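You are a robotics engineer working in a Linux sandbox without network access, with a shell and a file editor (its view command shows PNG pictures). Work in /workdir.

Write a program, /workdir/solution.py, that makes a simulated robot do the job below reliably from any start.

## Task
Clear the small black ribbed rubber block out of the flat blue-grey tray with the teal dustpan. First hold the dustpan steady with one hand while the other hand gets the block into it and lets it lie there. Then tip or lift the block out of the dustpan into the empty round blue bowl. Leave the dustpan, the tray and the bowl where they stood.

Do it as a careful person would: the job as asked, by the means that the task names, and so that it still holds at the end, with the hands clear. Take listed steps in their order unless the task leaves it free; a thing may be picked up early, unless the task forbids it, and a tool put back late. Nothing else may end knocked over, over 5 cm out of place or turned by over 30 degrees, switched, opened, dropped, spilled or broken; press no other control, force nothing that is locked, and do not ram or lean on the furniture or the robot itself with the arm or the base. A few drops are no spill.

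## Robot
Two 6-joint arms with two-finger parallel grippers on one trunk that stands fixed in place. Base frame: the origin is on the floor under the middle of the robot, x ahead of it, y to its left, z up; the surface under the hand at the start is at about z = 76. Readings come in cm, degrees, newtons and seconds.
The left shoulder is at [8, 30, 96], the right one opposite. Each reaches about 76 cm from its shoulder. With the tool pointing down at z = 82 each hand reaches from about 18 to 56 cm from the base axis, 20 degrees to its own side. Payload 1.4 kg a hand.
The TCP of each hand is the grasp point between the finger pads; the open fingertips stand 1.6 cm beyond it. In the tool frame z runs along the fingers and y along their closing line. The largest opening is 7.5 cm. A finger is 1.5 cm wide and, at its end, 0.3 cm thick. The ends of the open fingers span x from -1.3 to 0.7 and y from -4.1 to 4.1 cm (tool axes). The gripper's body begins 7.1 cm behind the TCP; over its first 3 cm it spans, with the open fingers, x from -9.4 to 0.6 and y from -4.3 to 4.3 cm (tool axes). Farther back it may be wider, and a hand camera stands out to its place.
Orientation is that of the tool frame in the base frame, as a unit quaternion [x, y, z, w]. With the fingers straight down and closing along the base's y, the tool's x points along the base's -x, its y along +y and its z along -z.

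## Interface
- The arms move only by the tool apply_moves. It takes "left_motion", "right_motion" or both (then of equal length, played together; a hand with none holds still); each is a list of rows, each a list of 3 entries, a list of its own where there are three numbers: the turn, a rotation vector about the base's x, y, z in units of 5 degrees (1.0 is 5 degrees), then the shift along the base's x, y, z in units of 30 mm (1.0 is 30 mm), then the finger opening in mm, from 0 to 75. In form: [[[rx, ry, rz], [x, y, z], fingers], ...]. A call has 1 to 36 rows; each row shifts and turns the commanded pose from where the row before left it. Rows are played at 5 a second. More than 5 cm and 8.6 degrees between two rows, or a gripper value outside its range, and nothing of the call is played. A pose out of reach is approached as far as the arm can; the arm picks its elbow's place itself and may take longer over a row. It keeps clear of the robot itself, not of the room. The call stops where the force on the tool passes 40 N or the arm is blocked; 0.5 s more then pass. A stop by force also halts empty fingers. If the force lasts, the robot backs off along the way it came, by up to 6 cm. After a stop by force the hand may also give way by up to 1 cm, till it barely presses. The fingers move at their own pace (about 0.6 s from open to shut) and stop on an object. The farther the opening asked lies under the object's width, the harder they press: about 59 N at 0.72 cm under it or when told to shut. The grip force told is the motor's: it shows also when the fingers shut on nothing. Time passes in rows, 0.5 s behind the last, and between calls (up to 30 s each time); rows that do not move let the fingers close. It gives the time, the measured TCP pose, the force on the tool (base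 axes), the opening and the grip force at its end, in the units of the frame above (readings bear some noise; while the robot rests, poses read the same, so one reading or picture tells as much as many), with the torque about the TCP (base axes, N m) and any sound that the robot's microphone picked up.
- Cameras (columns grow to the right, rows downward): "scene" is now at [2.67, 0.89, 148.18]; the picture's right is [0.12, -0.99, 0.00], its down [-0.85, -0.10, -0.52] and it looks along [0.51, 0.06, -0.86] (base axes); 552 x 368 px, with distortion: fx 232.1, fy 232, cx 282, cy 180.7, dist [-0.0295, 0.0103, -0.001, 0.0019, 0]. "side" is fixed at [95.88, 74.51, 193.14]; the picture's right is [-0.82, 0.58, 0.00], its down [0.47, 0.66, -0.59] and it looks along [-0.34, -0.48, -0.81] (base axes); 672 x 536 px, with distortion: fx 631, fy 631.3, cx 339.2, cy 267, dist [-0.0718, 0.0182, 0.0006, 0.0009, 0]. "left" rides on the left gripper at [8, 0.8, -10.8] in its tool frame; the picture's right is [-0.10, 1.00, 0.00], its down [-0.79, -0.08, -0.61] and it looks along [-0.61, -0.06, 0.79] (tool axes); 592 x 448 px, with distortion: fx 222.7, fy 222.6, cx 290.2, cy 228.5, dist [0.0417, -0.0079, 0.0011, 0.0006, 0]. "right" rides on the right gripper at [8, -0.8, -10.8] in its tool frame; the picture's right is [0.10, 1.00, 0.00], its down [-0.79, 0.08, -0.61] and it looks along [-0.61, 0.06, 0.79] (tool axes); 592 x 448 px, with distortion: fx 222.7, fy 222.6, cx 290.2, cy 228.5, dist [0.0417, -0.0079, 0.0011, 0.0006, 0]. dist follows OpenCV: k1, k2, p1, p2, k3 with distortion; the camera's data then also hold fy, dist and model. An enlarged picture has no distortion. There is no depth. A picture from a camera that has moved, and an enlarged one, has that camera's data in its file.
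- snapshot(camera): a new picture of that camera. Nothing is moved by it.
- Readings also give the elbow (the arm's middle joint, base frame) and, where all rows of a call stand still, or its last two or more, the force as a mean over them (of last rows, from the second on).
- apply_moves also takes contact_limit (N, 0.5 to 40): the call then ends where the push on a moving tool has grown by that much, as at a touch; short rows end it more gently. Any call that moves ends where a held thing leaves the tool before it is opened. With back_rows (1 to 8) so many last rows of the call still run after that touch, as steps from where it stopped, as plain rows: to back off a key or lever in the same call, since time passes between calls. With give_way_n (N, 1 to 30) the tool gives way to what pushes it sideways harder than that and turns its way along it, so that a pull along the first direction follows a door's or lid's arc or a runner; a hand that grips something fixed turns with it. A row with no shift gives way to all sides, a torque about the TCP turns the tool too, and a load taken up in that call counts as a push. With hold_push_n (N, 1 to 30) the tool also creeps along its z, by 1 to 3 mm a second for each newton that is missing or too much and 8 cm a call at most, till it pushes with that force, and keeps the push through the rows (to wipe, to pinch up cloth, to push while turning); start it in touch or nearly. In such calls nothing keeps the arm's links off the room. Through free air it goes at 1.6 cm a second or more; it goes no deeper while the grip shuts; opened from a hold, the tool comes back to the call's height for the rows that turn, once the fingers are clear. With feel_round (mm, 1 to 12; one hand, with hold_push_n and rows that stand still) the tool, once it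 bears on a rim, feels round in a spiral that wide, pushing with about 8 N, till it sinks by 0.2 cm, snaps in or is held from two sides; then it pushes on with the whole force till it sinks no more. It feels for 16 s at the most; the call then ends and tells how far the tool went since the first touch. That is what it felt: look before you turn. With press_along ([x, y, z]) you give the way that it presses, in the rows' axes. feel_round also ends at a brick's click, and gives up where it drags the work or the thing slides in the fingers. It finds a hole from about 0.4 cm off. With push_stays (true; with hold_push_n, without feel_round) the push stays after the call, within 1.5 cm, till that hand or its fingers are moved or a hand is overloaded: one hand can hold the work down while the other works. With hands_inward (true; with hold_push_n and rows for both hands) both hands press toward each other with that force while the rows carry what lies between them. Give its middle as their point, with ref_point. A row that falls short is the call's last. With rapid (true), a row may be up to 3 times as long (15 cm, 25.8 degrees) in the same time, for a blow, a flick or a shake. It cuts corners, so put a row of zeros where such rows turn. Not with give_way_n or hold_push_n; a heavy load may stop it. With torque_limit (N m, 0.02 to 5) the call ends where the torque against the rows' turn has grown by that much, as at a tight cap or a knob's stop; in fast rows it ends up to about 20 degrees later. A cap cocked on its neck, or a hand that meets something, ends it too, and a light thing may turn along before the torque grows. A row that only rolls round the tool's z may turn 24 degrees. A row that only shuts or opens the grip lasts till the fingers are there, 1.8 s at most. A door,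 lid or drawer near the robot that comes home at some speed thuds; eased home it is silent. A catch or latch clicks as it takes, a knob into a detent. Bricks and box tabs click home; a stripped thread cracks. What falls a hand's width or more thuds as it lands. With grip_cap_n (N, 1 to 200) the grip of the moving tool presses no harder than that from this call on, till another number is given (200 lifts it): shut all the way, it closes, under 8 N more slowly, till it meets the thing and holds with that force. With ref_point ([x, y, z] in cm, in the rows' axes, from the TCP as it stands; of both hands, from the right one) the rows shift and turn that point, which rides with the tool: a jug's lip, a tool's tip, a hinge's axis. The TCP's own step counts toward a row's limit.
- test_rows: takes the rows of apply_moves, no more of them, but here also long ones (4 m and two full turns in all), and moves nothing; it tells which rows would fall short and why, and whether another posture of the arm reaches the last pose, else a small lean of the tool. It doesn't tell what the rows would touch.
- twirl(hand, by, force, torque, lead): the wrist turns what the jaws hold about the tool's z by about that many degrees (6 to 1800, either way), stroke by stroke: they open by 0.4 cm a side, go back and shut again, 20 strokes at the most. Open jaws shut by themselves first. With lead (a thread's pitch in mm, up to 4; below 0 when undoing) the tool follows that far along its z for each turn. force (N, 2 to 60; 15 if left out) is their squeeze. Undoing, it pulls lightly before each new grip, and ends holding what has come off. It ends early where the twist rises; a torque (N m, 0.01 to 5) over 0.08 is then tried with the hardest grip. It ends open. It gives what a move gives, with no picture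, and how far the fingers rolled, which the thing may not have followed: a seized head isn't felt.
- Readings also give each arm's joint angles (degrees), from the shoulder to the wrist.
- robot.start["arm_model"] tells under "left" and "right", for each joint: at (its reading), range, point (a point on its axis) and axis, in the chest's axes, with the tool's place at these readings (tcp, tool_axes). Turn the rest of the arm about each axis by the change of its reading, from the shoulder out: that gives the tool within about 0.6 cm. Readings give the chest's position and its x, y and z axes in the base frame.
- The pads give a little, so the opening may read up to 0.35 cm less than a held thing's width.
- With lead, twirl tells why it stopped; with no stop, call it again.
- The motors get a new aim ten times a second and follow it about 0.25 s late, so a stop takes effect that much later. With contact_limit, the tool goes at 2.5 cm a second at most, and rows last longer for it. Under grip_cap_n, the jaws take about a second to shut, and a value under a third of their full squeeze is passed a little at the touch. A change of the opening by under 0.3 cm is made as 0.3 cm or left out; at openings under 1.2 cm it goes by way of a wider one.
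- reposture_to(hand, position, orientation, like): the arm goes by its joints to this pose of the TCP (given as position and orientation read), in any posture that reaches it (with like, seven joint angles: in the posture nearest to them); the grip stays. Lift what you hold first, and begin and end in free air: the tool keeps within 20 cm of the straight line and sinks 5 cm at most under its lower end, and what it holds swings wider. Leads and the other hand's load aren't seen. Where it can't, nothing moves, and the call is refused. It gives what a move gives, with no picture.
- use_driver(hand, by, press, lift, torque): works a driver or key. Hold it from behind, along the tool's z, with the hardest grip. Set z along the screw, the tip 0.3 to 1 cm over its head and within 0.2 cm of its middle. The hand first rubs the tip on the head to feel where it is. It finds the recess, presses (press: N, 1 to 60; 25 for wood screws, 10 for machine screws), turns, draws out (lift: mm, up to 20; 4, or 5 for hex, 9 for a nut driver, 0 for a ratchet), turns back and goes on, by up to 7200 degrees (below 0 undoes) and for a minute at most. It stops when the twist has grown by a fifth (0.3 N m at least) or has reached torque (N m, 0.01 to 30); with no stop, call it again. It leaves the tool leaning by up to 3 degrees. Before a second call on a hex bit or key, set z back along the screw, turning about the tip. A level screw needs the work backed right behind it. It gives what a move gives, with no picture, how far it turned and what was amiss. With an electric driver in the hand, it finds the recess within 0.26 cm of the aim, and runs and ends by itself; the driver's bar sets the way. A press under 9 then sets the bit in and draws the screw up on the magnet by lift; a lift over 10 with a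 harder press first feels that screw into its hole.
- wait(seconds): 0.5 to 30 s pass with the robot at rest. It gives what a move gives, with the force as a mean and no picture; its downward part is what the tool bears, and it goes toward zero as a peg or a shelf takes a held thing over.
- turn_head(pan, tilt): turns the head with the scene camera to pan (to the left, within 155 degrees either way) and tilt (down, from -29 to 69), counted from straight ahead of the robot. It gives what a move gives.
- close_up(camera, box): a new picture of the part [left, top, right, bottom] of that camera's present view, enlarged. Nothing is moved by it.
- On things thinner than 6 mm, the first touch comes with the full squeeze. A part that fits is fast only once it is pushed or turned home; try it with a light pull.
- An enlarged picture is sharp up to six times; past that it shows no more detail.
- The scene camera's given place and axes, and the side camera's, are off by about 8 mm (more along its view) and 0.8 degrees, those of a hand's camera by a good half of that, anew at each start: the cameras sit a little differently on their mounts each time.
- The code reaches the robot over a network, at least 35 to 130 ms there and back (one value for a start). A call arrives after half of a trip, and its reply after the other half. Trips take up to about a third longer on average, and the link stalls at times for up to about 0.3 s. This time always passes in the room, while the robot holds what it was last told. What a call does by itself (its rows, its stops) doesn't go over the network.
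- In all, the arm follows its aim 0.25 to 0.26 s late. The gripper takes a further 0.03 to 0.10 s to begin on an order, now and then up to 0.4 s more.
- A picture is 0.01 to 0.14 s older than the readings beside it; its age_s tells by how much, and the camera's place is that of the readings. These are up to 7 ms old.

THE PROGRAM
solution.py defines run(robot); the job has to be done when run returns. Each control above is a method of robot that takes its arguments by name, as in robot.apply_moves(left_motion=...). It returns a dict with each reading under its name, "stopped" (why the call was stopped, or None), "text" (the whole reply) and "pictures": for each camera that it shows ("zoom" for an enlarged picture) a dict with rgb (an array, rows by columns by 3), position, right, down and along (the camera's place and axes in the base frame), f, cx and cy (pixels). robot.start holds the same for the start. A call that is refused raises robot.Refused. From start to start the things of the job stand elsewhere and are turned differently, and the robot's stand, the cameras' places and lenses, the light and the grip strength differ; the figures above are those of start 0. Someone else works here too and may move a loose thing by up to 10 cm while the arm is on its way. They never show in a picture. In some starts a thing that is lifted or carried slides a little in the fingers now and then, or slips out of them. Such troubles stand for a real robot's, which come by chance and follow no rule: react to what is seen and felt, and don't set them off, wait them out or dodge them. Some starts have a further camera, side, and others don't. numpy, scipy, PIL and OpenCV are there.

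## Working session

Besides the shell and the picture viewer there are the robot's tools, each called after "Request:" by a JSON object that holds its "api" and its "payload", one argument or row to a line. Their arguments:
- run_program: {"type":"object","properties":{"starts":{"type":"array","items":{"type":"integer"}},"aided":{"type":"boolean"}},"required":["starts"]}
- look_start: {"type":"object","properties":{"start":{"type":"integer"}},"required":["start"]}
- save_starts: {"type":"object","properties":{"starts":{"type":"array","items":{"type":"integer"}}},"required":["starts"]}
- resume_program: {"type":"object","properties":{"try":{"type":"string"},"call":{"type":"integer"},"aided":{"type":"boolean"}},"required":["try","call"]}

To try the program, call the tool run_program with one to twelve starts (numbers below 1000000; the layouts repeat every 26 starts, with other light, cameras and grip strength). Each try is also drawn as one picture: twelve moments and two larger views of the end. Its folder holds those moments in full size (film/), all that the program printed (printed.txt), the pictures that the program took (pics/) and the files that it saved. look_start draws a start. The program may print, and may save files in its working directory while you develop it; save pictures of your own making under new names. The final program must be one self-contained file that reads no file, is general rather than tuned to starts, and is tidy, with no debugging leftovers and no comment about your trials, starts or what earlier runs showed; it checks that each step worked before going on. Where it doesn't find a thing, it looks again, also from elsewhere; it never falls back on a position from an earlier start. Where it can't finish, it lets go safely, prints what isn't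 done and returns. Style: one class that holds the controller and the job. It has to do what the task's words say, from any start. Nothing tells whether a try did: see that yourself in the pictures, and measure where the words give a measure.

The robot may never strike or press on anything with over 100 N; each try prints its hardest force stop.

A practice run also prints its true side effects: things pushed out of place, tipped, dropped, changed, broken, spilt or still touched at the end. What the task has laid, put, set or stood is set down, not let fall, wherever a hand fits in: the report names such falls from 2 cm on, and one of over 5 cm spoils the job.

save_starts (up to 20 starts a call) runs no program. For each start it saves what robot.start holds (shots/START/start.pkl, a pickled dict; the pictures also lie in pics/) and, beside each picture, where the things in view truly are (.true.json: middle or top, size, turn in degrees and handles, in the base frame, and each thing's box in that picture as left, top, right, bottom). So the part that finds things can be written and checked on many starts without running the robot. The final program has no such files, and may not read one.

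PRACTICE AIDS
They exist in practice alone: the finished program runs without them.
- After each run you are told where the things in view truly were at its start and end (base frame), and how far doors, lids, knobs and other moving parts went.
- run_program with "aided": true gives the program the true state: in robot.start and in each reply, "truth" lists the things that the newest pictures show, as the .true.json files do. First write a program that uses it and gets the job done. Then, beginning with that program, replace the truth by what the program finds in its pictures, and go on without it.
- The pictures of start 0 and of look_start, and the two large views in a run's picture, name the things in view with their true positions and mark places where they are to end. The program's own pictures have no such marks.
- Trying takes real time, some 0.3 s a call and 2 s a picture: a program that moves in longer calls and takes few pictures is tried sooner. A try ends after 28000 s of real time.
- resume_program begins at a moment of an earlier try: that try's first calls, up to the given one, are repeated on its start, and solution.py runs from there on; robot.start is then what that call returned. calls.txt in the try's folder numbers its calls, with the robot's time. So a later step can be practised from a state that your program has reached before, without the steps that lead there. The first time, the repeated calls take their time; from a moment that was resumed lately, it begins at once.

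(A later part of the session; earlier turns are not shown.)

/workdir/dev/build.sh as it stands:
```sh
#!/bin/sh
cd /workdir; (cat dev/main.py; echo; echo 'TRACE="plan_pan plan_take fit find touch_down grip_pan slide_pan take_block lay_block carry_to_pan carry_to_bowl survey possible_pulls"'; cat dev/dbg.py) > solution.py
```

```bash
cd /workdir && sed -n 420,1000p dev/main.py
```

```text
            if not self.glide(hand, frame(self.aim[hand][:3, 3] + error, goal[:3, :3]), step):
                return False
        return True

    def travel(self, hand, goal):
        """Go to a pose by way of the joints, arching over whatever stands in the way."""
        obstacles = self.obstacles(hand)
        start, end = self.joints(hand, np.array([self.aim[hand], goal]))[0]
        share = np.linspace(0, 1, 41)[:, None]
        arch = np.minimum(1, 1.6 * np.sin(np.pi * share)) * [0, 1, 1, -1, 0, 0]

        def lack_of_room(lift):
            poses = self.tool_at(hand, start + share * (end - start) + lift * arch)
            room = self.clearance(hand, poses, self.opening[hand], obstacles)
            room = np.minimum(room, obstacles.query(placed(poses, GRIP_POINT))[0] - 2.0)
            return (np.maximum(3.5 - room, 0) ** 2).sum() + 0.2 * lift

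        joints = start + share * (end - start) + min((0, 2, 4, 7, 10, 14), key=lack_of_room) * arch
        poses = self.tool_at(hand, joints)
        turns = Rotation.from_matrix(poses[1:, :3, :3] @ np.swapaxes(poses[:-1, :3, :3], 1, 2)).magnitude()
        rows = np.maximum(np.linalg.norm(np.diff(poses[:, :3, 3], axis=0), axis=1) / 2.6, np.degrees(turns) / 6.5)
        rows = np.r_[0, np.cumsum(rows + 1e-6)]
        marks = np.linspace(0, rows[-1], int(rows[-1]) + 2)[1:]
        joints = np.stack([np.interp(marks, rows, column) for column in joints.T], axis=1)
        return self.play(hand, np.concatenate([self.tool_at(hand, joints[:-1]), [goal]]))

    def touch_down(self, hand, goal):
        """Lower the tool until it rests lightly on the floor that is expected at the goal."""
        if not self.steer(hand, shifted(goal, [0, 0, 2.2]), tries=1):
            return False
        stalls = 0
        for _ in range(12):
            before = self.pose(hand)[:3, 3]
            sideways = 0.0 if stalls else np.clip(0.7 * (goal[:3, 3] - before), -0.6, 0.6)
            if not self.glide(hand, shifted(self.aim[hand], sideways * np.array([1, 1, 0]) + [0, 0, -0.6])):
                return False
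            height = self.pose(hand)[2, 3]
            stalls = stalls + 1 if before[2] - height < 0.15 else 0
            if stalls == (2 if height < goal[2, 3] + 0.9 else 4):
                self.glide(hand, shifted(self.aim[hand], [0, 0, 0.6 * stalls - 0.3]))
                return height < goal[2, 3] + 1.5
        return False

    def fingers(self, hand, opening, **options):
        self.opening[hand] = opening
        self.play(hand, [self.aim[hand]] * 3, **options)
        return self.width(hand)

    def withdraw(self, hand, distance=HOVER):
        """Lift off the floor, then draw back along the fingers."""
        pose = self.pose(hand)
        return self.play(hand, np.concatenate([shifted(pose, grid([0], [0], [0.3, 1.2])),
                                               [backed(shifted(pose, [0, 0, 1.0]), d)
                                                for d in np.linspace(0, distance - 0.5, int(distance / 2) + 1)[1:]]]))

    def park(self, hand):
        for _ in range(2):
            if apart(self.aim[hand], self.parking(hand)) < 1.0 or self.travel(hand, self.parking(hand)):
                return
        raise Unfinished(f"the {hand} arm is blocked")

    # ------------------------------------------------------------------ sight

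    @staticmethod
    def project(view, points):
        """Pixels and depths of points."""
        local = (points - view["position"]) @ np.array([view["right"], view["down"], view["along"]]).T
        depth = local[..., 2]
        return local[..., :2] / np.maximum(depth, 0.1)[..., None] * view["f"] + [view["cx"], view["cy"]], depth

    @staticmethod
    def ground(view, pixels, height):
        """Where the rays through pixels meet a level plane."""
        u, v = np.moveaxis((np.asarray(pixels, float) - [view["cx"], view["cy"]]) / view["f"], -1, 0)
        rays = u[..., None] * view["right"] + v[..., None] * view["down"] + view["along"]
        return view["position"] + rays * ((height - view["position"][2]) / np.minimum(rays[..., 2:], -1e-3))

    def draw(self, view, parts, pose, scale=1.0):
        """The silhouette of convex parts at a pose."""
        canvas = np.zeros([int(n * scale) for n in view["rgb"].shape[:2]], np.uint8)
        for part in parts:
            pixels, depth = self.project(view, placed(pose, part))
            pixels = (pixels[depth > 1.0] + 0.5) * scale - 0.5
            if len(pixels) > 2:
                cv2.fillConvexPoly(canvas, cv2.convexHull(np.int32(pixels * 16)), 1, cv2.LINE_8, 4)
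        return canvas.astype(np.float32)

    @staticmethod
    def colours(rgb):
        """The logs of green over red, of blue over green, and of green."""
        red, green, blue = cv2.split(np.log(cv2.GaussianBlur(rgb.astype(np.float32), (0, 0), 1.0) + 4))
        return green - red, blue - green, green

    def table_colour(self, view):
        """The bench top's colour in a camera, against which all other colours are judged."""
        pixels, depth = self.project(view, grid(np.linspace(42, 78, 40), np.linspace(-50, 50, 80), [TABLE]))
        seen = (depth > 1) & np.all((pixels >= 0) & (pixels < view["rgb"].shape[1::-1]), axis=1)
        u, v = pixels[seen].astype(int).T
        samples = np.stack([channel[v, u] for channel in self.colours(view["rgb"])], axis=1)
        samples = samples[samples[:, 2] > np.percentile(samples[:, 2], 90) - 0.6]
        coolness = samples[:, 0] + samples[:, 1]
        return np.median(samples[coolness < np.percentile(coolness, 10) + 0.2, :2], axis=0)

    def look(self, camera):
        """A new picture, ready for finding things: of the bench for the head, else the hand's whole view."""
        if camera in SIDE:
            return self.prepare(camera, self.robot.snapshot(camera=camera)["pictures"][camera])
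        if self.scene_box is None:
            self.robot.turn_head(pan=0, tilt=55)
            picture = self.robot.snapshot(camera=camera)["pictures"][camera]
            pixels = self.project(picture, grid([34, 86], [-54, 54], [TABLE]))[0]
            self.scene_box = np.clip([pixels.min(axis=0), pixels.max(axis=0)], 0, picture["rgb"].shape[1::-1])
        box = [int(edge) for edge in self.scene_box.ravel()]
        return self.prepare(camera, self.robot.close_up(camera=camera, box=box)["pictures"]["zoom"])

    def prepare(self, camera, picture):
        """Undo a picture's distortion, and add what the robot leaves open in it and each thing's colour mask."""
        view = dict(picture, camera=camera)
        if "dist" in picture:
            lens, plain = (np.array([[view["f"], 0, view["cx"]], [0, fy, view["cy"]], [0, 0, 1]])
                           for fy in (view["fy"], view["f"]))
            maps = cv2.initUndistortRectifyMap(lens, np.array(view["dist"]), None, plain,
                                               view["rgb"].shape[1::-1], cv2.CV_32FC1)
            view["rgb"] = cv2.remap(view["rgb"], *maps, cv2.INTER_LINEAR, borderMode=cv2.BORDER_REPLICATE)
        hidden = np.zeros(view["rgb"].shape[:2], np.float32)
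        for hand in SIDE:
            hidden += self.draw(view, self.hand_parts(self.width(hand)), self.pose(hand))
            if hand != camera:
                middles, radii = self.body(hand, self.pose(hand), self.width(hand))
                for pixel, depth, radius in zip(*self.project(view, middles), radii):
                    if 0 < radius < depth:
                        cv2.circle(hidden, np.int32(pixel).tolist(), int(view["f"] * (radius + 1) / depth), 1, -1)
        view["open"] = cv2.dilate(hidden, cv2.getStructuringElement(cv2.MORPH_ELLIPSE, (17, 17))) == 0

        cyan, blue, light = self.colours(view["rgb"])
        cyan, blue = cyan - self.table_colours[camera][0], blue - self.table_colours[camera][1]
        kernel = np.ones((int(view["f"] * 5.0 / max(view["position"][2] - TABLE, 14)) | 1,) * 2, np.uint8)
        dark = cv2.morphologyEx(light, cv2.MORPH_BLACKHAT, kernel)
        dull = cv2.morphologyEx(np.clip(cyan, 0.15, 0.55), cv2.MORPH_BLACKHAT, kernel)
        view["masks"] = {"pan": (cyan > 0.27) & (cyan - blue > 0.24) & (blue > -0.08),
                         "bowl": (cyan > 0.25) & (cyan - blue < 0.24) & (blue > 0.22),
                         "tray": (cyan + blue > 0.2) & (cyan > 0.07) & (cyan < 0.27) & (dark < 0.9),
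                         "block": (dark + 1.6 * dull > 0.8) & (cyan < 0.33) & (blue > 0.0)}
        return view

    def fit(self, view, name, starts, mask=None):
        """The pose at which a thing's silhouette covers its colour best, and how well (0 to 1).

        Large things in a hand's camera are also fitted in height and lean: that takes up the
        difference between the hand's true pose and its reading.
        """
        parts = self.silhouettes[name]
        mask = (view["masks"][name] if mask is None else mask) & view["open"]
        free = view["camera"] in SIDE and name in ("pan", "bowl")
        pivot = self.pose(view["camera"])[:3, 3] if free else np.zeros(3)

        def shrunk(scale):
            return [cv2.resize(image.astype(np.float32), [int(n * scale) for n in mask.shape[::-1]],
                               interpolation=cv2.INTER_AREA) for image in (mask, view["open"])]

        def moved(change):
            lean = euler("XY", *change[3:5])
            return frame(pivot - lean @ pivot, lean) @ frame(start[:3, 3] + change[:3], euler("Z", change[5]) @ start[:3, :3])

        def misfit(change):
            return cv2.GaussianBlur(self.draw(view, parts, moved(change), scale) * visible - seen, (0, 0), blur).ravel()

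        seen, visible = shrunk(0.5)
        start = min(starts, key=lambda pose: np.abs(self.draw(view, parts, pose, 0.5) * visible - seen).sum())
        size = np.sqrt(mask.sum() + 1)
        used = [0, 1] + ([2, 3, 4] if free else []) + ([] if name == "bowl" else [5])
        steps = np.diag([0.25, 0.25, 0.25, 1.0, 1.0, 4.0 if name == "block" else 1.2])[used]
        spread = np.array([30, 30, 0.5, 2.5, 2.5, 90])[used]
        change = np.zeros(6)
        for scale, blur, stride in ((0.5, size / 30, 2.5), (1.0, 1.5, 0.8)):
            seen, visible = shrunk(scale)
            prior = (scale * max(size / 20, 2) / spread) ** 2
            for _ in range(8):
                slopes = np.array([(misfit(change + step) - misfit(change - step)) / (2 * step.sum())
                                   for step in stride * steps], float)
                update = np.linalg.solve(slopes @ slopes.T + np.diag(prior), slopes @ misfit(change) + prior * change[used])
                change[used] -= update
                if np.all(np.abs(update) < 0.15 * stride * steps.sum(axis=1)):
                    break
        drawn = (self.draw(view, parts, moved(change)) > 0) & view["open"]
        near = cv2.dilate(drawn.astype(np.uint8), np.ones((int(size / 3) + 3,) * 2, np.uint8)) > 0
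        return moved(change), (drawn & mask).sum() / max((drawn | mask & near).sum(), 1)

    def find(self, view, name, near=None, within=np.inf):
        """Search a picture for a patch of a thing's colour and shape; its pose, or None."""
        height = TABLE + (BOWL_HEIGHTS[-1] if name == "bowl" else 1.4)
        mask = (view["masks"][name] & view["open"]).astype(np.uint8)
        for operation in (cv2.MORPH_CLOSE, cv2.MORPH_OPEN):
            mask = cv2.morphologyEx(mask, operation, np.ones((3, 3), np.uint8))
        best_score, best = -np.inf, None
        for contour in cv2.findContours(mask, cv2.RETR_EXTERNAL, cv2.CHAIN_APPROX_SIMPLE)[0]:
            outline = self.ground(view, contour[:, 0], height)[:, :2].astype(np.float32)
            (x, y), sides, angle = cv2.minAreaRect(outline)
            distance = 0.0 if near is None else apart(standing(x, y), near)
            if name == "block":
                cut_off = contour.min() == 0 or np.any(contour.max(axis=0) + 1 == mask.shape[::-1])
                likely = 4.0 < max(sides) < 11 and 1.2 < min(sides) < 5.5 and not cut_off
            else:
                likely = 170 < cv2.contourArea(outline) < 1100
            if not (likely and 28 < x < 85 and abs(y) < 58 and distance < within):
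                continue
            turns = {"pan": range(0, 360, 15), "tray": range(0, 180, 15), "block": (-20, 0, 20), "bowl": [0]}[name]
            starts = [standing(x, y, angle + 90 * (sides[1] > sides[0]) + turn) for turn in turns]
            pose, quality = self.fit(view, name, starts, cv2.drawContours(np.zeros_like(mask), [contour], 0, 1, -1) > 0)
            score = quality - 0.01 * distance + (0.2 if name == "block" and self.resting_place(pose) else 0.0)
            if quality > GOOD_FIT[name] and score > best_score:
                best_score, best = score, pose
        return best

    def refind(self, hand, name):
        """The dustpan or the bowl in a hand's camera, near where it was last seen; its pose, or None."""
        last = self.things[name]
        starts = [standing(last[0, 3] + x, last[1, 3] + y, yaw_of(last)) for x, y in grid(*[np.arange(-12, 13, 3)] * 2)]
        pose, quality = self.fit(self.look(hand), name, starts)
        return pose if quality > GOOD_FIT[name] else None

    def resting_place(self, block):
        """The name of the thing that the block lies in, or None."""
        inside = {"bowl": lambda x, y: np.hypot(x, y) < BOWL_RADII[1],
                  "pan": lambda x, y: PAN_BACK < x < PAN_RUBBER - 1.5 and abs(y) < PAN_HALF_WIDTH,
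                  "tray": lambda x, y: abs(x) < TRAY_SIZE[0] / 2 and abs(y) < TRAY_SIZE[1] / 2}
        for name, holds in inside.items():
            if name in self.things and holds(*(np.linalg.inv(self.things[name]) @ block)[:2, 3]):
                return name
        return None

    def survey(self, names):
        """Find things with the head camera; for those that it misses, look again from elsewhere."""
        missing = list(names)
        for camera in ("scene", "scene", *SIDE):
            view = self.look(camera)
            for name in list(missing):
                pose = self.find(view, name)
                if pose is not None:
                    self.things[name] = standing(*pose[:2, 3], yaw_of(pose))
                    missing.remove(name)
            if not missing:
                return
        raise Unfinished("can't find the " + " or the ".join(missing))

    # ------------------------------------------------------------------ the job

    def grip_pan(self, choose):
        """Take hold of the dustpan with the grip that choose(pose of the dustpan) gives first in its answer."""
        hand = self.holder
        for _ in range(5):
            expected = self.things["pan"]
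            plan = choose(expected)
            grip = np.linalg.inv(expected) @ plan[0].pose
            self.opening[hand] = PAN_OPENING
            pan = self.refind(hand, "pan") if self.travel(hand, backed(plan[0].pose, HOVER)) else None
            if pan is None:
                self.park(hand)
                self.survey(["pan", "bowl", "tray"])
                continue
            self.things["pan"] = standing(*pan[:2, 3], yaw_of(pan))
            if apart(pan, expected) > 3.2 or not self.joints(hand, pan @ grip)[1] and apart(pan, expected) > 1.0:
                continue
            self.steer(hand, backed(pan @ grip, 4.5), tries=1)
            closer = self.refind(hand, "pan")
            if closer is not None and apart(closer, pan) < 2.0 and self.steer(hand, closer @ grip, step=1.5):
                width = self.fingers(hand, 0.0, grip_cap_n=PAN_SQUEEZE)
                by_handle = abs(grip[1, 3]) < PAN_HALF_WIDTH / 2
                held = self.refind(hand, "pan")
                if 1.5 < width < 3.0 if by_handle else 0.08 < width < 1.0:
                    if held is not None and apart(held, closer) < 3.0:
                        self.things["pan"] = standing(*held[:2, 3], yaw_of(held))
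                    return plan
            self.release_pan()
        raise Unfinished("couldn't take hold of the dustpan")

    def slide_pan(self, shift, turn=0.0):
        """Slide the held dustpan over the bench, turning it about its middle."""
        hand, pan, before = self.holder, self.things["pan"], self.pose(self.holder)
        goal = frame(pan[:3, 3] + shift, euler("Z", turn) @ pan[:3, :3]) @ np.linalg.inv(pan) @ before
        self.steer(hand, goal, step=0.8)
        pan = self.pose(hand) @ np.linalg.inv(before) @ pan
        self.things["pan"] = standing(*pan[:2, 3], yaw_of(pan))

    def release_pan(self):
        self.fingers(self.holder, PAN_OPENING)
        self.withdraw(self.holder)

    def holds_block(self, hand):
        return self.opening[hand] == 0 and 1.0 < self.width(hand) < 3.2

    def take_block(self, hand, target):
        """Pick the block up so that it can be laid at the target; the grip, or None if it was missed."""
        lays = [self.plan_lay(hand, target, pitch) for pitch in PITCHES[::2]]
        lay_costs = np.interp(PITCHES, PITCHES[::2], [lay.cost if lay else 50.0 for lay in lays])
        for _ in range(4):
            grip, self.opening[hand] = self.plan_take(hand, self.things["block"], lay_costs)
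            hover = backed(grip.pose, HOVER - 1.5)
            over_it = apart(hover, self.pose(hand)) < 3.0 and abs(np.trace(hover[:3, :3].T @ self.pose(hand)[:3, :3])) > 2.85
            if not (self.steer(hand, backed(grip.pose, 5.0), tries=1) if over_it else self.travel(hand, backed(grip.pose, HOVER))):
                return None
            block = self.find(self.look(hand), "block", self.things["block"], within=14)
            if block is None:
                return None
            shift, self.things["block"] = block[:3, 3] - self.things["block"][:3, 3], block
            if over_it and np.linalg.norm(shift) < 1.5:
                break
        else:
            return None
        if self.touch_down(hand, shifted(grip.pose, shift)):
            self.fingers(hand, 0.0, grip_cap_n=BLOCK_SQUEEZE)
        self.withdraw(hand)
        return grip if self.holds_block(hand) else None

    def lay_block(self, hand, lay, hover):
        """Set the held block down and let go of it; tell whether the hand's camera then sees it lie there."""
        if not self.touch_down(hand, lay.pose):
            self.withdraw(hand, hover)
            return False
        self.fingers(hand, RELEASE_OPENING)
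        self.withdraw(hand, hover)
        block = self.find(self.look(hand), "block", standing(*lay.point[:2]), within=8)
        if block is not None:
            self.things["block"] = block
        return block is not None

    def pan_target(self, spot, yaw):
        points = placed(self.things["pan"], spot + np.array([[0, 0, 0], [1.5, 0, 0], [0, 1.5, 0], [0, -1.5, 0]]))
        return points, yaw + np.array([0, -10, 10, 180, 170, 190]), HOVER

    def bowl_target(self):
        offsets = np.vstack([[0, 0, 0], ring(1.7, 0, 6), ring(3.2, 0, 10)]) + BLOCK_MIDDLE + [0, 0, 0.2]
        return self.things["bowl"][:3, 3] + offsets, np.arange(0, 360, 15), BOWL_HOVER

    def carry_to_pan(self, hand, grip, target):
        for _ in range(2):
            lay = self.plan_lay(hand, target, grip.pitch)
            if lay is None:
                raise Unfinished("there is no room to lay the block into the dustpan")
            if self.travel(hand, backed(lay.pose, HOVER)) and self.holds_block(hand) and self.lay_block(hand, lay, HOVER):
                return True
            if not self.holds_block(hand):
                break
        return False

    def carry_to_bowl(self, hand, grip):
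        for _ in range(4):
            lay = self.plan_lay(hand, self.bowl_target(), grip.pitch)
            if lay is None:
                raise Unfinished("there is no room to lay the block into the bowl")
            self.travel(hand, backed(lay.pose, BOWL_HOVER + 1))
            if not self.holds_block(hand):
                break
            bowl = self.refind(hand, "bowl")
            if bowl is None:
                self.park(hand)
                self.survey(["bowl"])
                continue
            shift = (bowl[:3, 3] - self.things["bowl"][:3, 3]) * [1, 1, 0]
            self.things["bowl"] = shifted(self.things["bowl"], shift)
            lay = lay._replace(pose=shifted(lay.pose, shift), point=lay.point + shift)
            if np.linalg.norm(shift) < 1.5 and self.steer(hand, backed(lay.pose, 8.0), tries=1):
                if self.lay_block(hand, lay, BOWL_HOVER):
                    return True
            if not self.holds_block(hand):
                break
        return False

    def block_into_pan(self, spot, yaw):
        hand = self.picker
        for _ in range(6):
            target = self.pan_target(spot, yaw)
            grip = self.take_block(hand, target)
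            if grip and self.carry_to_pan(hand, grip, target) and self.resting_place(self.things["block"]) == "pan":
                self.state.update(self.robot.wait(seconds=1.5))
                self.park(hand)
                return
            self.park(hand)
            self.survey(["block"])
        raise Unfinished("couldn't get the block into the dustpan")

    def block_into_bowl(self):
        hand = self.holder
        for _ in range(6):
            grip = self.take_block(hand, self.bowl_target())
            if grip and self.carry_to_bowl(hand, grip) and self.resting_place(self.things["block"]) == "bowl":
                return
            self.park(hand)
            self.survey(["pan", "bowl", "block"])
            if self.resting_place(self.things["block"]) == "bowl":
                return
        raise Unfinished("couldn't get the block into the bowl")

    def put_pan_back(self, home):
        for _ in range(3):
            self.park(self.holder)
            self.survey(["pan"])
            shift = home[:3, 3] - self.things["pan"][:3, 3]
            turn = (yaw_of(home) - yaw_of(self.things["pan"]) + 180) % 360 - 180
            if np.linalg.norm(shift) < 1.8 and abs(turn) < 7:
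                return
            self.grip_pan(lambda pan: (self.plan_hold(pan, shift),))
            self.slide_pan(shift, turn)
            self.release_pan()
        raise Unfinished("couldn't put the dustpan back")

    def run(self):
        for hand in SIDE:
            self.glide(hand, shifted(self.aim[hand], [0, 0, 6.0]))
            self.park(hand)
        self.survey(["pan", "bowl", "tray", "block"])
        bowl_is_left = self.things["bowl"][1, 3] > self.things["tray"][1, 3]
        self.holder, self.picker = ("left", "right") if bowl_is_left else ("right", "left")
        home = self.things["pan"]
        _, pull, spot, yaw = self.grip_pan(lambda pan: self.plan_pan(pan, self.possible_pulls(pan)))
        if apart(home, self.things["pan"]) > 3.2:
            home = self.things["pan"]
        if pull.any():
            self.slide_pan(pull)
        self.block_into_pan(spot, yaw)
        self.release_pan()
        self.block_into_bowl()
        self.put_pan_back(home)


def run(robot):
    DustpanJob(robot).run()
```

```bash
cd /workdir && sh dev/build.sh && python -c "import ast;ast.parse(open('solution.py').read())" && cat /tmp/t.py
```

```text
import sys,pickle,json,time; sys.path.insert(0,'dev')
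from main import *
class R: pass
def mk(s):
    r=R(); r.start=pickle.load(open(f'shots/{s}/start.pkl','rb')); j=DustpanJob(r)
    for t in json.load(open(f'shots/{s}/pics/000_scene.true.json'))['things']:
        n={'dustpan':'pan','rubber grip':'block','blue wash bowl':'bowl','grey tray':'tray'}.get(t['name'])
        if n and 'centre' in t: j.things[n]=standing(*t['centre'][:2],t['yaw']+(90 if n=='tray' else 0))
    j.holder,j.picker='left','right'
    for h in SIDE: put(j,h,j.parking(h))
    return j
def put(j,h,P): j.state[h+'_position']=P[:3,3]; j.state[h+'_orientation']=Rotation.from_matrix(P[:3,:3]).as_quat()
G=lambda x: None if x is None else f'(c{x.cost:.1f} {np.round(x.point[:2]).astype(int).tolist()} y{x.yaw:.0f} p{x.pitch:.0f} r{x.roll:.0f})'
def whole(j):
    t0=time.time(); pan=j.things['pan']; hold,pull,spot,yaw=j.plan_pan(pan,j.possible_pulls(pan)); t1=time.time()-t0
    j.things['pan']=shifted(pan,pull); put(j,'left',shifted(hold.pose,pull)); out=[]
    for h,target in (('right',j.pan_target(spot,yaw)),('left',j.bowl_target())):
        lays=[j.plan_lay(h,target,p) for p in PITCHES[::2]]; lc=np.interp(PITCHES,PITCHES[::2],[l.cost if l else 50 for l in lays])
        g,o=j.plan_take(h,j.things['block'],lc); lay=j.plan_lay(h,target,g.pitch); out+=[G(g),o,G(lay)]
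        j.things['block']=standing(*lay.point[:2],lay.yaw)
    print(G(hold),pull.round(1)[:2],spot[:2],yaw,*out,f'{t1:.1f}/{time.time()-t0:.1f}s')
if __name__=='__main__':
  for s in (0,2,3,8,10,11,13,14,23,24,25): print(s,end=' '); whole(mk(s))
```

Request:
{"api": "run_program", "payload": {
  "starts": [2],
  "aided": true
}}

```text
start 2: the program crashed; ended at 93 s after 53 calls; force stops 0; side effects: dustpan was pushed out of place; dustpan is still touched; picture: runs/008_start2/film.png
truly, at the start (base frame, cm): dustpan middle [52.2, -8.0, 79.2], turned 0.0 degrees; rubber grip middle [49.0, -30.0, 77.2], turned -90.0 degrees; dustpan top [56.0, -8.0, 76.5], turned 0.0 degrees; blue wash bowl middle [51.1, 23.7, 80.6], turned -50.0 degrees; grey tray middle [55.0, -34.0, 77.1], turned -90.0 degrees; left bench drawer middle [54.8, 18.0, 63.3], slid to 0.0 (shut 0.0, open 31.0); right bench drawer middle [54.8, -44.0, 63.3], slid to 0.0 (shut 0.0, open 31.0); sponge middle [75.0, 48.0, 77.6]
truly, at the end (base frame, cm): dustpan middle [44.6, -6.9, 79.3], turned 0.0 degrees; rubber grip middle [49.0, -30.0, 77.2], turned -90.0 degrees; dustpan top [48.4, -6.9, 76.7], turned 0.0 degrees; blue wash bowl middle [51.1, 23.7, 80.6], turned -50.0 degrees; grey tray middle [55.0, -34.0, 77.1], turned -90.0 degrees; left bench drawer middle [54.8, 18.0, 63.3], slid to 0.0 (shut 0.0, open 31.0); right bench drawer middle [54.8, -44.0, 63.3], slid to 0.0 (shut 0.0, open 31.0)
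truly, parts that move: left bench drawer slides from 0 (shut) to 310 (open) mm: 0 at the start, 0 to 0 on the way, 0 at the end; right bench drawer slides from 0 (shut) to 310 (open) mm: 0 at the start, 0 to 0 on the way, 0 at the end; kitchen scale tare button slides from 0 (shut) to 2 (open) mm: -0 at the start, -0 to -0 on the way, -0 at the end
Traceback (most recent call last):
  File "solution.py", line 903, in run
    _run(spy)
    ~~~~^^^^^
  File "solution.py", line 846, in run
    DustpanJob(robot).run()
    ~~~~~~~~~~~~~~~~~~~~~^^
  File "solution.py", line 839, in run
    self.block_into_pan(spot, yaw)
    ~~~~~~~~~~~~~~~~~~~^^^^^^^^^^^
  File "solution.py", line 799, in block_into_pan
    raise Unfinished("couldn't get the block into the dustpan")
<run_path>.Unfinished: couldn't get the block into the dustpan
```

```bash
cd /workdir && cat runs/008_start2/log.txt | cut -c1-220; ls runs/008_start2 runs/008_start2/pics
```

```text
  TRUE pan [52.2, -8.0, 79.2] 0.0 0 [76.0, 82.4]
  TRUE block [49.0, -30.0, 77.2] -90.0 0 [76.4, 78.0]
  TRUE bowl [51.1, 23.7, 80.6] -50.0 0 [76.0, 85.3]
  TRUE tray [55.0, -34.0, 77.1] -90.0 0 [76.0, 78.2]
    #1 t1.5 l n4 d[0.0, 0.0, 6.0]  -> [39.67, 30.05, 94.01] off[-0.1, -0.0, -0.5] F[-2.6, 0.1, -3.3] w7.5/0.1 
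    #2 t3.5 l n7 d[-11.8, 9.9, 1.5]  -> [28.02, 40.04, 95.92] off[0.0, 0.0, -0.1] F[3.2, 0.7, 0.9] w7.5/0.1 
    #3 t4.9 r n4 d[0.0, 0.0, 6.0]  -> [39.84, -30.0, 93.83] off[-0.0, -0.0, -0.6] F[-1.9, 0.3, -2.3] w7.5/0.0 
    #4 t7.0 r n7 d[-11.9, -10.0, 1.5]  -> [27.99, -40.0, 96.14] off[-0.0, 0.0, 0.1] F[3.8, -1.1, 1.4] w7.5/0.0 
    #6 picture scene
    #7 picture scene
fit(scene pan .. .) = ([51.8, -9.0, 76.0]@[0, 0, 0] 0.97) [0.1s]
find(scene pan) = [51.8, -9.0, 76.0]@[0, 0, 0] [0.1s]
fit(scene bowl ([50.2, 23.0, 76.0]@[40, 0, 0]) .) = ([50.2, 23.0, 76.0]@[40, 0, 0] 0.99) [0.0s]
find(scene bowl) = [50.2, 23.0, 76.0]@[40, 0, 0] [0.0s]
fit(scene tray .. .) = ([54.4, -35.3, 76.0]@[179, 0, 0] 0.96) [0.1s]
find(scene tray) = [54.4, -35.3, 76.0]@[179, 0, 0] [0.1s]
fit(scene block ([40.8, 26.8, 76.0]@[70, 0, 0] [40.8, 26.8, 76.0]@[90, 0, 0] [40.8, 26.8, 76.0]@[110, 0, 0]) .) = ([41.1, 27.1, 76.0]@[74, 0, 0] 0.37) [0.1s]
fit(scene block ([48.5, -31.0, 76.0]@[70, 0, 0] [48.5, -31.0, 76.0]@[90, 0, 0] [48.5, -31.0, 76.0]@[110, 0, 0]) .) = ([48.5, -31.1, 76.0]@[92, 0, 0] 0.82) [0.1s]
fit(scene block ([65.9, -15.9, 76.0]@[70, 0, 0] [65.9, -15.9, 76.0]@[90, 0, 0] [65.9, -15.9, 76.0]@[110, 0, 0]) .) = ([66.0, -16.5, 76.0]@[90, 0, 0] 0.71) [0.1s]
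find(scene block) = [48.5, -31.1, 76.0]@[92, 0, 0] [0.3s]
survey((pan bowl tray block)) = None [0.5s]
possible_pulls([51.8, -9.0, 76.0]@[0, 0, 0]) = ([0.0, 0.0, 0.0] [-3.5, 1.5, 0.0] [-7.0, 1.5, 0.0] [-10.6, 1.5, 0.0]) [0.0s]
plan_pan([51.8, -9.0, 76.0]@[0, 0, 0] ([0.0, 0.0, 0.0] [-3.5, 1.5, 0.0] [-7.0, 1.5, 0.0] [-10.6, 1.5, 0.0])) = (G(c1.7 [39.8, -9.0, 80.8] y0 p-30 r0) [-10.6, 1.5, 0.0] [5.0, 0.0, 1.3] 120) [2.7s]
    #8 t16.7 l n22 d[7.1, -49.0, -7.7]  -> [35.09, -8.91, 88.81] off[-0.0, 0.1, 0.5] F[-1.4, 3.4, 0.4] w5.5/0.0 
    #9 picture left
fit(left pan ..) = ([52.9, -9.4, 76.1]@[1, 0, -3] 0.95) [0.1s]
    #10 t18.2 l n3 d[2.8, -0.2, -3.4]  -> [38.03, -9.45, 85.73] off[0.1, -0.2, 0.9] F[-0.8, 0.3, 2.0] w5.5/0.1 
    #11 picture left
fit(left pan ..) = ([53.0, -9.1, 76.2]@[1, 0, -3] 0.94) [0.1s]
    #12 t19.9 l n4 d[2.2, 0.4, -4.2]  -> [40.06, -8.92, 81.44] off[-0.0, -0.1, 0.8] F[-0.1, -1.2, 2.3] w5.5/0.0 
    #13 t22.7 l n3 d[0.0, 0.0, 0.0] {'grip_cap_n': 25} -> [39.97, -8.72, 81.12] off[-0.1, 0.1, 0.4] F[-4.1, 4.9, 0.5] w2.18/22.9 
    #14 picture left
fit(left pan ..) = ([52.9, -8.9, 76.3]@[1, 0, -3] 0.90) [0.1s]
grip_pan() = (G(c1.7 [39.8, -9.0, 80.8] y0 p-30 r0) [-10.6, 1.5, 0.0] [5.0, 0.0, 1.3] 120) [3.3s]
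    #15 t26.2 l n14 d[-10.6, 1.5, 0.0]  -> [32.29, -7.87, 80.87] off[2.8, -0.6, 0.2] F[3.0, -2.6, -0.7] w2.18/22.5  NOTE left hand out of reach, approached as far as the arm can=row 13 (row 13: the arm would meet the rob
  TRUE pan [45.0, -6.9, 79.3] 1.0 2 [75.6, 83.1]
    #16 t27.0 l n4 d[-2.9, 0.6, 0.2]  -> [32.29, -7.86, 80.87] off[5.6, -1.2, -0.1] F[3.5, -3.2, 1.1] w2.18/22.8  NOTE left hand out of reach, approached as far as the arm can=row 1 (row 1: the arm would meet the robot's
    #17 t27.8 l n4 d[-2.9, 0.6, 0.2]  -> [32.28, -7.86, 80.87] off[8.5, -1.9, -0.3] F[3.4, -2.7, 0.6] w2.18/23.0  NOTE left hand out of reach, approached as far as the arm can=row 1 (row 1: the arm would meet the robot's
slide_pan([-10.6, 1.5, 0.0]) = None [0.0s]
plan_take(right [48.5, -31.1, 76.0]@[92, 0, 0] .) = (G(c0.8 [48.5, -31.1, 77.3] y272 p5 r0) 4.60) [0.0s]
    #18 t31.7 r n14 d[20.5, 8.5, -9.9]  -> [48.39, -31.78, 86.47] off[-0.1, -0.2, 0.4] F[-8.3, 2.0, -0.4] w4.6/0.0 
    #19 picture right
fit(right block ([50.0, -30.9, 76.0]@[67, 0, 0] [50.0, -30.9, 76.0]@[87, 0, 0] [50.0, -30.9, 76.0]@[107, 0, 0]) .) = ([50.0, -30.9, 76.0]@[84, 0, 0] 0.66) [0.0s]
find(right block [48.5, -31.1, 76.0]@[92, 0, 0]) = [50.0, -30.9, 76.0]@[84, 0, 0] [0.1s]
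plan_take(right [50.0, -30.9, 76.0]@[84, 0, 0] .) = (G(c0.8 [50.0, -30.9, 77.3] y264 p5 r0) 4.60) [0.0s]
    #20 t32.9 r n2 d[1.6, 0.7, -3.4]  -> [50.17, -30.92, 83.28] off[0.1, -0.1, 0.6] F[-8.3, 0.6, 0.8] w4.6/0.1 
    #21 picture right
fit(right block ([49.4, -30.7, 76.0]@[67, 0, 0] [49.4, -30.7, 76.0]@[87, 0, 0] [49.4, -30.7, 76.0]@[107, 0, 0]) .) = ([49.6, -30.7, 76.0]@[84, 0, 0] 0.44) [0.0s]
find(right block [50.0, -30.9, 76.0]@[84, 0, 0]) = None [0.0s]
take_block(right (. [120, 110, 130, 300, 290, 310] 8.00)) = None [0.7s]
    #22 t36.8 r n15 d[-22.1, -9.2, 13.3]  -> [28.31, -39.92, 95.99] off[0.3, 0.1, -0.0] F[5.6, -0.9, 1.2] w4.6/0.1 
    #23 picture scene
fit(scene block ([48.5, -31.1, 76.0]@[70, 0, 0] [48.5, -31.1, 76.0]@[90, 0, 0] [48.5, -31.1, 76.0]@[110, 0, 0]) .) = ([48.4, -31.1, 76.0]@[90, 0, 0] 0.85) [0.1s]
fit(scene block ([59.2, -15.4, 76.0]@[70, 0, 0] [59.2, -15.4, 76.0]@[90, 0, 0] [59.2, -15.4, 76.0]@[110, 0, 0]) .) = ([59.3, -15.4, 76.0]@[86, 0, 0] 0.73) [0.1s]
find(scene block) = [48.4, -31.1, 76.0]@[90, 0, 0] [0.2s]
survey((block)) = None [0.2s]
plan_take(right [48.4, -31.1, 76.0]@[90, 0, 0] .) = (G(c0.8 [48.4, -31.1, 77.3] y270 p5 r0) 4.60) [0.0s]
    #24 t41.2 r n14 d[20.4, 8.4, -9.9]  -> [48.3, -31.84, 86.5] off[-0.1, -0.3, 0.4] F[-7.8, 0.6, -0.6] w4.6/0.0 
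    #25 picture right
fit(right block ([50.2, -30.8, 76.0]@[70, 0, 0] [50.2, -30.8, 76.0]@[90, 0, 0] [50.2, -30.8, 76.0]@[110, 0, 0]) .) = ([50.2, -30.9, 76.0]@[85, 0, 0] 0.59) [0.0s]
find(right block [48.4, -31.1, 76.0]@[90, 0, 0]) = None [0.0s]
take_block(right (. [120, 110, 130, 300, 290, 310] 8.00)) = None [0.7s]
    #26 t44.8 r n14 d[-20.4, -8.4, 9.9]  -> [28.37, -39.95, 96.08] off[0.4, 0.0, 0.1] F[4.1, -1.0, 1.4] w4.6/0.1 
    #27 picture scene
fit(scene block ([48.5, -31.1, 76.0]@[70, 0, 0] [48.5, -31.1, 76.0]@[90, 0, 0] [48.5, -31.1, 76.0]@[110, 0, 0]) .) = ([48.4, -31.1, 76.0]@[91, 0, 0] 0.84) [0.1s]
fit(scene block ([59.2, -15.2, 76.0]@[72, 0, 0] [59.2, -15.2, 76.0]@[92, 0, 0] [59.2, -15.2, 76.0]@[112, 0, 0]) .) = ([59.2, -15.0, 76.0]@[90, 0, 0] 0.76) [0.0s]
find(scene block) = [48.4, -31.1, 76.0]@[91, 0, 0] [0.1s]
survey((block)) = None [0.2s]
plan_take(right [48.4, -31.1, 76.0]@[91, 0, 0] .) = (G(c0.7 [48.4, -31.1, 77.3] y271 p5 r0) 4.60) [0.0s]
    #28 t49.0 r n14 d[20.5, 8.5, -9.9]  -> [48.28, -31.85, 86.42] off[-0.2, -0.3, 0.3] F[-7.5, 1.5, -0.8] w4.6/0.0 
    #29 picture right
fit(right block ([50.1, -30.9, 76.0]@[65, 0, 0] [50.1, -30.9, 76.0]@[85, 0, 0] [50.1, -30.9, 76.0]@[105, 0, 0]) .) = ([50.1, -30.9, 76.0]@[83, 0, 0] 0.64) [0.0s]
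find(right block [48.4, -31.1, 76.0]@[91, 0, 0]) = [50.1, -30.9, 76.0]@[83, 0, 0] [0.0s]
plan_take(right [50.1, -30.9, 76.0]@[83, 0, 0] .) = (G(c0.8 [50.1, -30.9, 77.3] y263 p5 r0) 4.60) [0.0s]
    #30 t50.2 r n2 d[1.8, 0.7, -3.3]  -> [50.25, -30.98, 83.34] off[-0.0, -0.2, 0.6] F[-1.4, -0.6, 1.3] w4.6/0.0 
    #31 picture right
fit(right block ([49.5, -30.7, 76.0]@[65, 0, 0] [49.5, -30.7, 76.0]@[85, 0, 0] [49.5, -30.7, 76.0]@[105, 0, 0]) .) = ([49.6, -30.8, 76.0]@[83, 0, 0] 0.48) [0.0s]
find(right block [50.1, -30.9, 76.0]@[83, 0, 0]) = None [0.0s]
take_block(right (. [120, 110, 130, 300, 290, 310] 8.00)) = None [0.7s]
    #32 t54.1 r n15 d[-22.3, -9.2, 13.2]  -> [28.15, -39.86, 95.88] off[0.1, 0.1, -0.1] F[4.8, -2.4, 1.0] w4.6/0.0 
    #33 picture scene
fit(scene block ([48.5, -31.1, 76.0]@[70, 0, 0] [48.5, -31.1, 76.0]@[90, 0, 0] [48.5, -31.1, 76.0]@[110, 0, 0]) .) = ([48.4, -31.1, 76.0]@[91, 0, 0] 0.84) [0.1s]
fit(scene block ([59.1, -15.3, 76.0]@[70, 0, 0] [59.1, -15.3, 76.0]@[90, 0, 0] [59.1, -15.3, 76.0]@[110, 0, 0]) .) = ([59.0, -15.5, 76.0]@[85, 0, 0] 0.69) [0.1s]
find(scene block) = [48.4, -31.1, 76.0]@[91, 0, 0] [0.1s]
survey((block)) = None [0.2s]
plan_take(right [48.4, -31.1, 76.0]@[91, 0, 0] .) = (G(c0.7 [48.4, -31.1, 77.3] y271 p5 r0) 4.60) [0.0s]
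    #34 t58.3 r n14 d[20.5, 8.5, -9.9]  -> [48.37, -31.66, 86.47] off[-0.1, -0.1, 0.4] F[-5.9, 0.6, -1.0] w4.6/0.0 
    #35 picture right
fit(right block ([50.0, -30.9, 76.0]@[67, 0, 0] [50.0, -30.9, 76.0]@[87, 0, 0] [50.0, -30.9, 76.0]@[107, 0, 0]) .) = ([50.0, -30.8, 76.0]@[83, 0, 0] 0.66) [0.0s]
find(right block [48.4, -31.1, 76.0]@[91, 0, 0]) = [50.0, -30.8, 76.0]@[83, 0, 0] [0.1s]
plan_take(right [50.0, -30.8, 76.0]@[83, 0, 0] .) = (G(c0.8 [50.0, -30.8, 77.3] y83 p0 r0) 4.60) [0.0s]
    #36 t64.6 r n27 d[1.5, 0.4, 0.0]  -> [49.79, -31.3, 86.36] off[-0.1, -0.2, 0.3] F[-3.6, 0.4, -0.5] w4.6/0.1 
  TRUE pan [44.7, -6.9, 79.3] 0.0 2 [75.6, 83.0]
    #37 picture right
fit(right block ([49.9, -29.5, 76.0]@[67, 0, 0] [49.9, -29.5, 76.0]@[87, 0, 0] [49.9, -29.5, 76.0]@[107, 0, 0]) .) = ([49.9, -29.5, 76.0]@[89, 0, 0] 0.85) [0.0s]
fit(right block ([40.2, -35.7, 76.0]@[68, 0, 0] [40.2, -35.7, 76.0]@[88, 0, 0] [40.2, -35.7, 76.0]@[108, 0, 0]) .) = ([40.3, -35.4, 76.0]@[88, 0, 0] 0.43) [0.0s]
find(right block [50.0, -30.8, 76.0]@[83, 0, 0]) = [49.9, -29.5, 76.0]@[89, 0, 0] [0.0s]
plan_take(right [49.9, -29.5, 76.0]@[89, 0, 0] .) = (G(c0.8 [49.9, -29.5, 77.3] y269 p5 r0) 4.60) [0.0s]
    #38 t70.8 r n27 d[-0.1, 1.2, -0.0]  -> [49.82, -29.93, 85.74] off[-0.0, -0.0, -0.4] F[-1.3, 1.2, 0.0] w4.6/0.0 
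    #39 picture right
fit(right block ([49.4, -30.9, 76.0]@[67, 0, 0] [49.4, -30.9, 76.0]@[87, 0, 0] [49.4, -30.9, 76.0]@[107, 0, 0]) .) = ([49.5, -31.0, 76.0]@[84, 0, 0] 0.52) [0.0s]
find(right block [49.9, -29.5, 76.0]@[89, 0, 0]) = None [0.0s]
take_block(right (. [120, 110, 130, 300, 290, 310] 8.00)) = None [0.9s]
    #40 t74.7 r n15 d[-21.9, -10.1, 9.9]  -> [28.42, -40.0, 95.95] off[0.4, 0.0, -0.0] F[4.4, -1.4, 1.7] w4.6/0.1 
    #41 picture scene
fit(scene block ([48.5, -31.1, 76.0]@[70, 0, 0] [48.5, -31.1, 76.0]@[90, 0, 0] [48.5, -31.1, 76.0]@[110, 0, 0]) .) = ([48.6, -31.1, 76.0]@[91, 0, 0] 0.84) [0.1s]
fit(scene block ([58.9, -15.1, 76.0]@[70, 0, 0] [58.9, -15.1, 76.0]@[90, 0, 0] [58.9, -15.1, 76.0]@[110, 0, 0]) .) = ([59.0, -15.2, 76.0]@[90, 0, 0] 0.68) [0.1s]
find(scene block) = [48.6, -31.1, 76.0]@[91, 0, 0] [0.2s]
survey((block)) = None [0.2s]
plan_take(right [48.6, -31.1, 76.0]@[91, 0, 0] .) = (G(c0.7 [48.6, -31.1, 77.3] y271 p5 r0) 4.60) [0.0s]
    #42 t78.9 r n14 d[20.6, 8.4, -9.9]  -> [48.26, -31.71, 86.38] off[-0.3, -0.1, 0.3] F[-8.0, 1.2, -0.2] w4.6/0.1 
    #43 picture right
fit(right block ([50.1, -30.9, 76.0]@[67, 0, 0] [50.1, -30.9, 76.0]@[87, 0, 0] [50.1, -30.9, 76.0]@[107, 0, 0]) .) = ([50.1, -30.9, 76.0]@[85, 0, 0] 0.66) [0.0s]
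find(right block [48.6, -31.1, 76.0]@[91, 0, 0]) = [50.1, -30.9, 76.0]@[85, 0, 0] [0.0s]
plan_take(right [50.1, -30.9, 76.0]@[85, 0, 0] .) = (G(c0.8 [50.1, -30.9, 77.3] y265 p5 r0) 4.60) [0.0s]
    #44 t80.2 r n2 d[1.8, 0.6, -3.3]  -> [50.23, -31.09, 83.16] off[-0.2, -0.1, 0.3] F[-11.2, 0.1, 0.0] w4.6/0.1 
    #45 picture right
fit(right block ([49.5, -30.7, 76.0]@[65, 0, 0] [49.5, -30.7, 76.0]@[85, 0, 0] [49.5, -30.7, 76.0]@[105, 0, 0]) .) = ([49.6, -30.7, 76.0]@[84, 0, 0] 0.48) [0.0s]
find(right block [50.1, -30.9, 76.0]@[85, 0, 0]) = None [0.0s]
take_block(right (. [120, 110, 130, 300, 290, 310] 8.00)) = None [0.7s]
    #46 t84.0 r n15 d[-22.4, -9.0, 13.2]  -> [28.31, -39.95, 96.04] off[0.3, 0.0, 0.0] F[3.0, 0.3, 0.2] w4.6/0.0 
    #47 picture scene
fit(scene block ([48.5, -31.1, 76.0]@[70, 0, 0] [48.5, -31.1, 76.0]@[90, 0, 0] [48.5, -31.1, 76.0]@[110, 0, 0]) .) = ([48.6, -31.1, 76.0]@[91, 0, 0] 0.84) [0.1s]
fit(scene block ([58.9, -15.4, 76.0]@[70, 0, 0] [58.9, -15.4, 76.0]@[90, 0, 0] [58.9, -15.4, 76.0]@[110, 0, 0]) .) = ([59.0, -15.2, 76.0]@[83, 0, 0] 0.71) [0.1s]
find(scene block) = [48.6, -31.1, 76.0]@[91, 0, 0] [0.2s]
survey((block)) = None [0.2s]
plan_take(right [48.6, -31.1, 76.0]@[91, 0, 0] .) = (G(c0.7 [48.6, -31.1, 77.3] y271 p5 r0) 4.60) [0.0s]
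    #48 t88.1 r n14 d[20.6, 8.4, -9.9]  -> [48.22, -31.66, 86.48] off[-0.4, -0.1, 0.4] F[-6.9, 1.2, 0.0] w4.6/0.1 
    #49 picture right
fit(right block ([50.1, -30.9, 76.0]@[67, 0, 0] [50.1, -30.9, 76.0]@[87, 0, 0] [50.1, -30.9, 76.0]@[107, 0, 0]) .) = ([50.1, -30.9, 76.0]@[85, 0, 0] 0.65) [0.0s]
find(right block [48.6, -31.1, 76.0]@[91, 0, 0]) = [50.1, -30.9, 76.0]@[85, 0, 0] [0.0s]
plan_take(right [50.1, -30.9, 76.0]@[85, 0, 0] .) = (G(c0.8 [50.1, -30.9, 77.3] y265 p5 r0) 4.60) [0.0s]
    #50 t89.3 r n2 d[1.9, 0.6, -3.4]  -> [50.33, -31.21, 83.22] off[-0.2, -0.2, 0.5] F[-5.0, 0.3, 0.1] w4.6/0.0 
    #51 picture right
fit(right block ([49.5, -30.7, 76.0]@[66, 0, 0] [49.5, -30.7, 76.0]@[86, 0, 0] [49.5, -30.7, 76.0]@[106, 0, 0]) .) = ([49.6, -30.7, 76.0]@[84, 0, 0] 0.46) [0.0s]
find(right block [50.1, -30.9, 76.0]@[85, 0, 0]) = None [0.1s]
take_block(right (. [120, 110, 130, 300, 290, 310] 8.00)) = None [0.6s]
    #52 t93.2 r n15 d[-22.5, -9.0, 13.3]  -> [28.46, -39.75, 95.94] off[0.5, 0.2, -0.1] F[3.2, -1.6, 0.3] w4.6/0.1 
    #53 picture scene
fit(scene block ([48.5, -31.1, 76.0]@[70, 0, 0] [48.5, -31.1, 76.0]@[90, 0, 0] [48.5, -31.1, 76.0]@[110, 0, 0]) .) = ([48.6, -31.1, 76.0]@[91, 0, 0] 0.84) [0.1s]
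fit(scene block ([58.8, -14.9, 76.0]@[70, 0, 0] [58.8, -14.9, 76.0]@[90, 0, 0] [58.8, -14.9, 76.0]@[110, 0, 0]) .) = ([58.9, -15.3, 76.0]@[90, 0, 0] 0.70) [0.1s]
find(scene block) = [48.6, -31.1, 76.0]@[91, 0, 0] [0.2s]
survey((block)) = None [0.2s]
runs/008_start2:
calls.txt
film
film.png
log.txt
pics
printed.txt
shot_006.pkl
shot_007.pkl
shot_009.pkl
shot_011.pkl
shot_014.pkl
shot_019.pkl
shot_021.pkl
shot_023.pkl
shot_025.pkl
shot_027.pkl
shot_029.pkl
shot_031.pkl
shot_033.pkl
shot_035.pkl
shot_037.pkl
shot_039.pkl
shot_041.pkl
shot_043.pkl
shot_045.pkl
shot_047.pkl
shot_049.pkl
shot_051.pkl
shot_053.pkl
solution.py

runs/008_start2/pics:
000_left.json
000_left.png
000_right.json
000_right.png
000_scene.json
000_scene.png
000_side.json
000_side.png
007_scene.json
007_scene.png
008_zoom.json
008_zoom.png
011_left.json
011_left.png
013_left.json
013_left.png
017_left.json
017_left.png
023_right.json
023_right.png
026_right.json
026_right.png
028_zoom.json
028_zoom.png
031_right.json
031_right.png
033_zoom.json
033_zoom.png
036_right.json
036_right.png
038_right.json
038_right.png
041_zoom.json
041_zoom.png
043_right.json
043_right.png
046_right.json
046_right.png
049_right.json
049_right.png
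051_zoom.json
051_zoom.png
054_right.json
054_right.png
056_right.json
056_right.png
059_zoom.json
059_zoom.png
061_right.json
061_right.png
064_right.json
064_right.png
066_zoom.json
066_zoom.png
```

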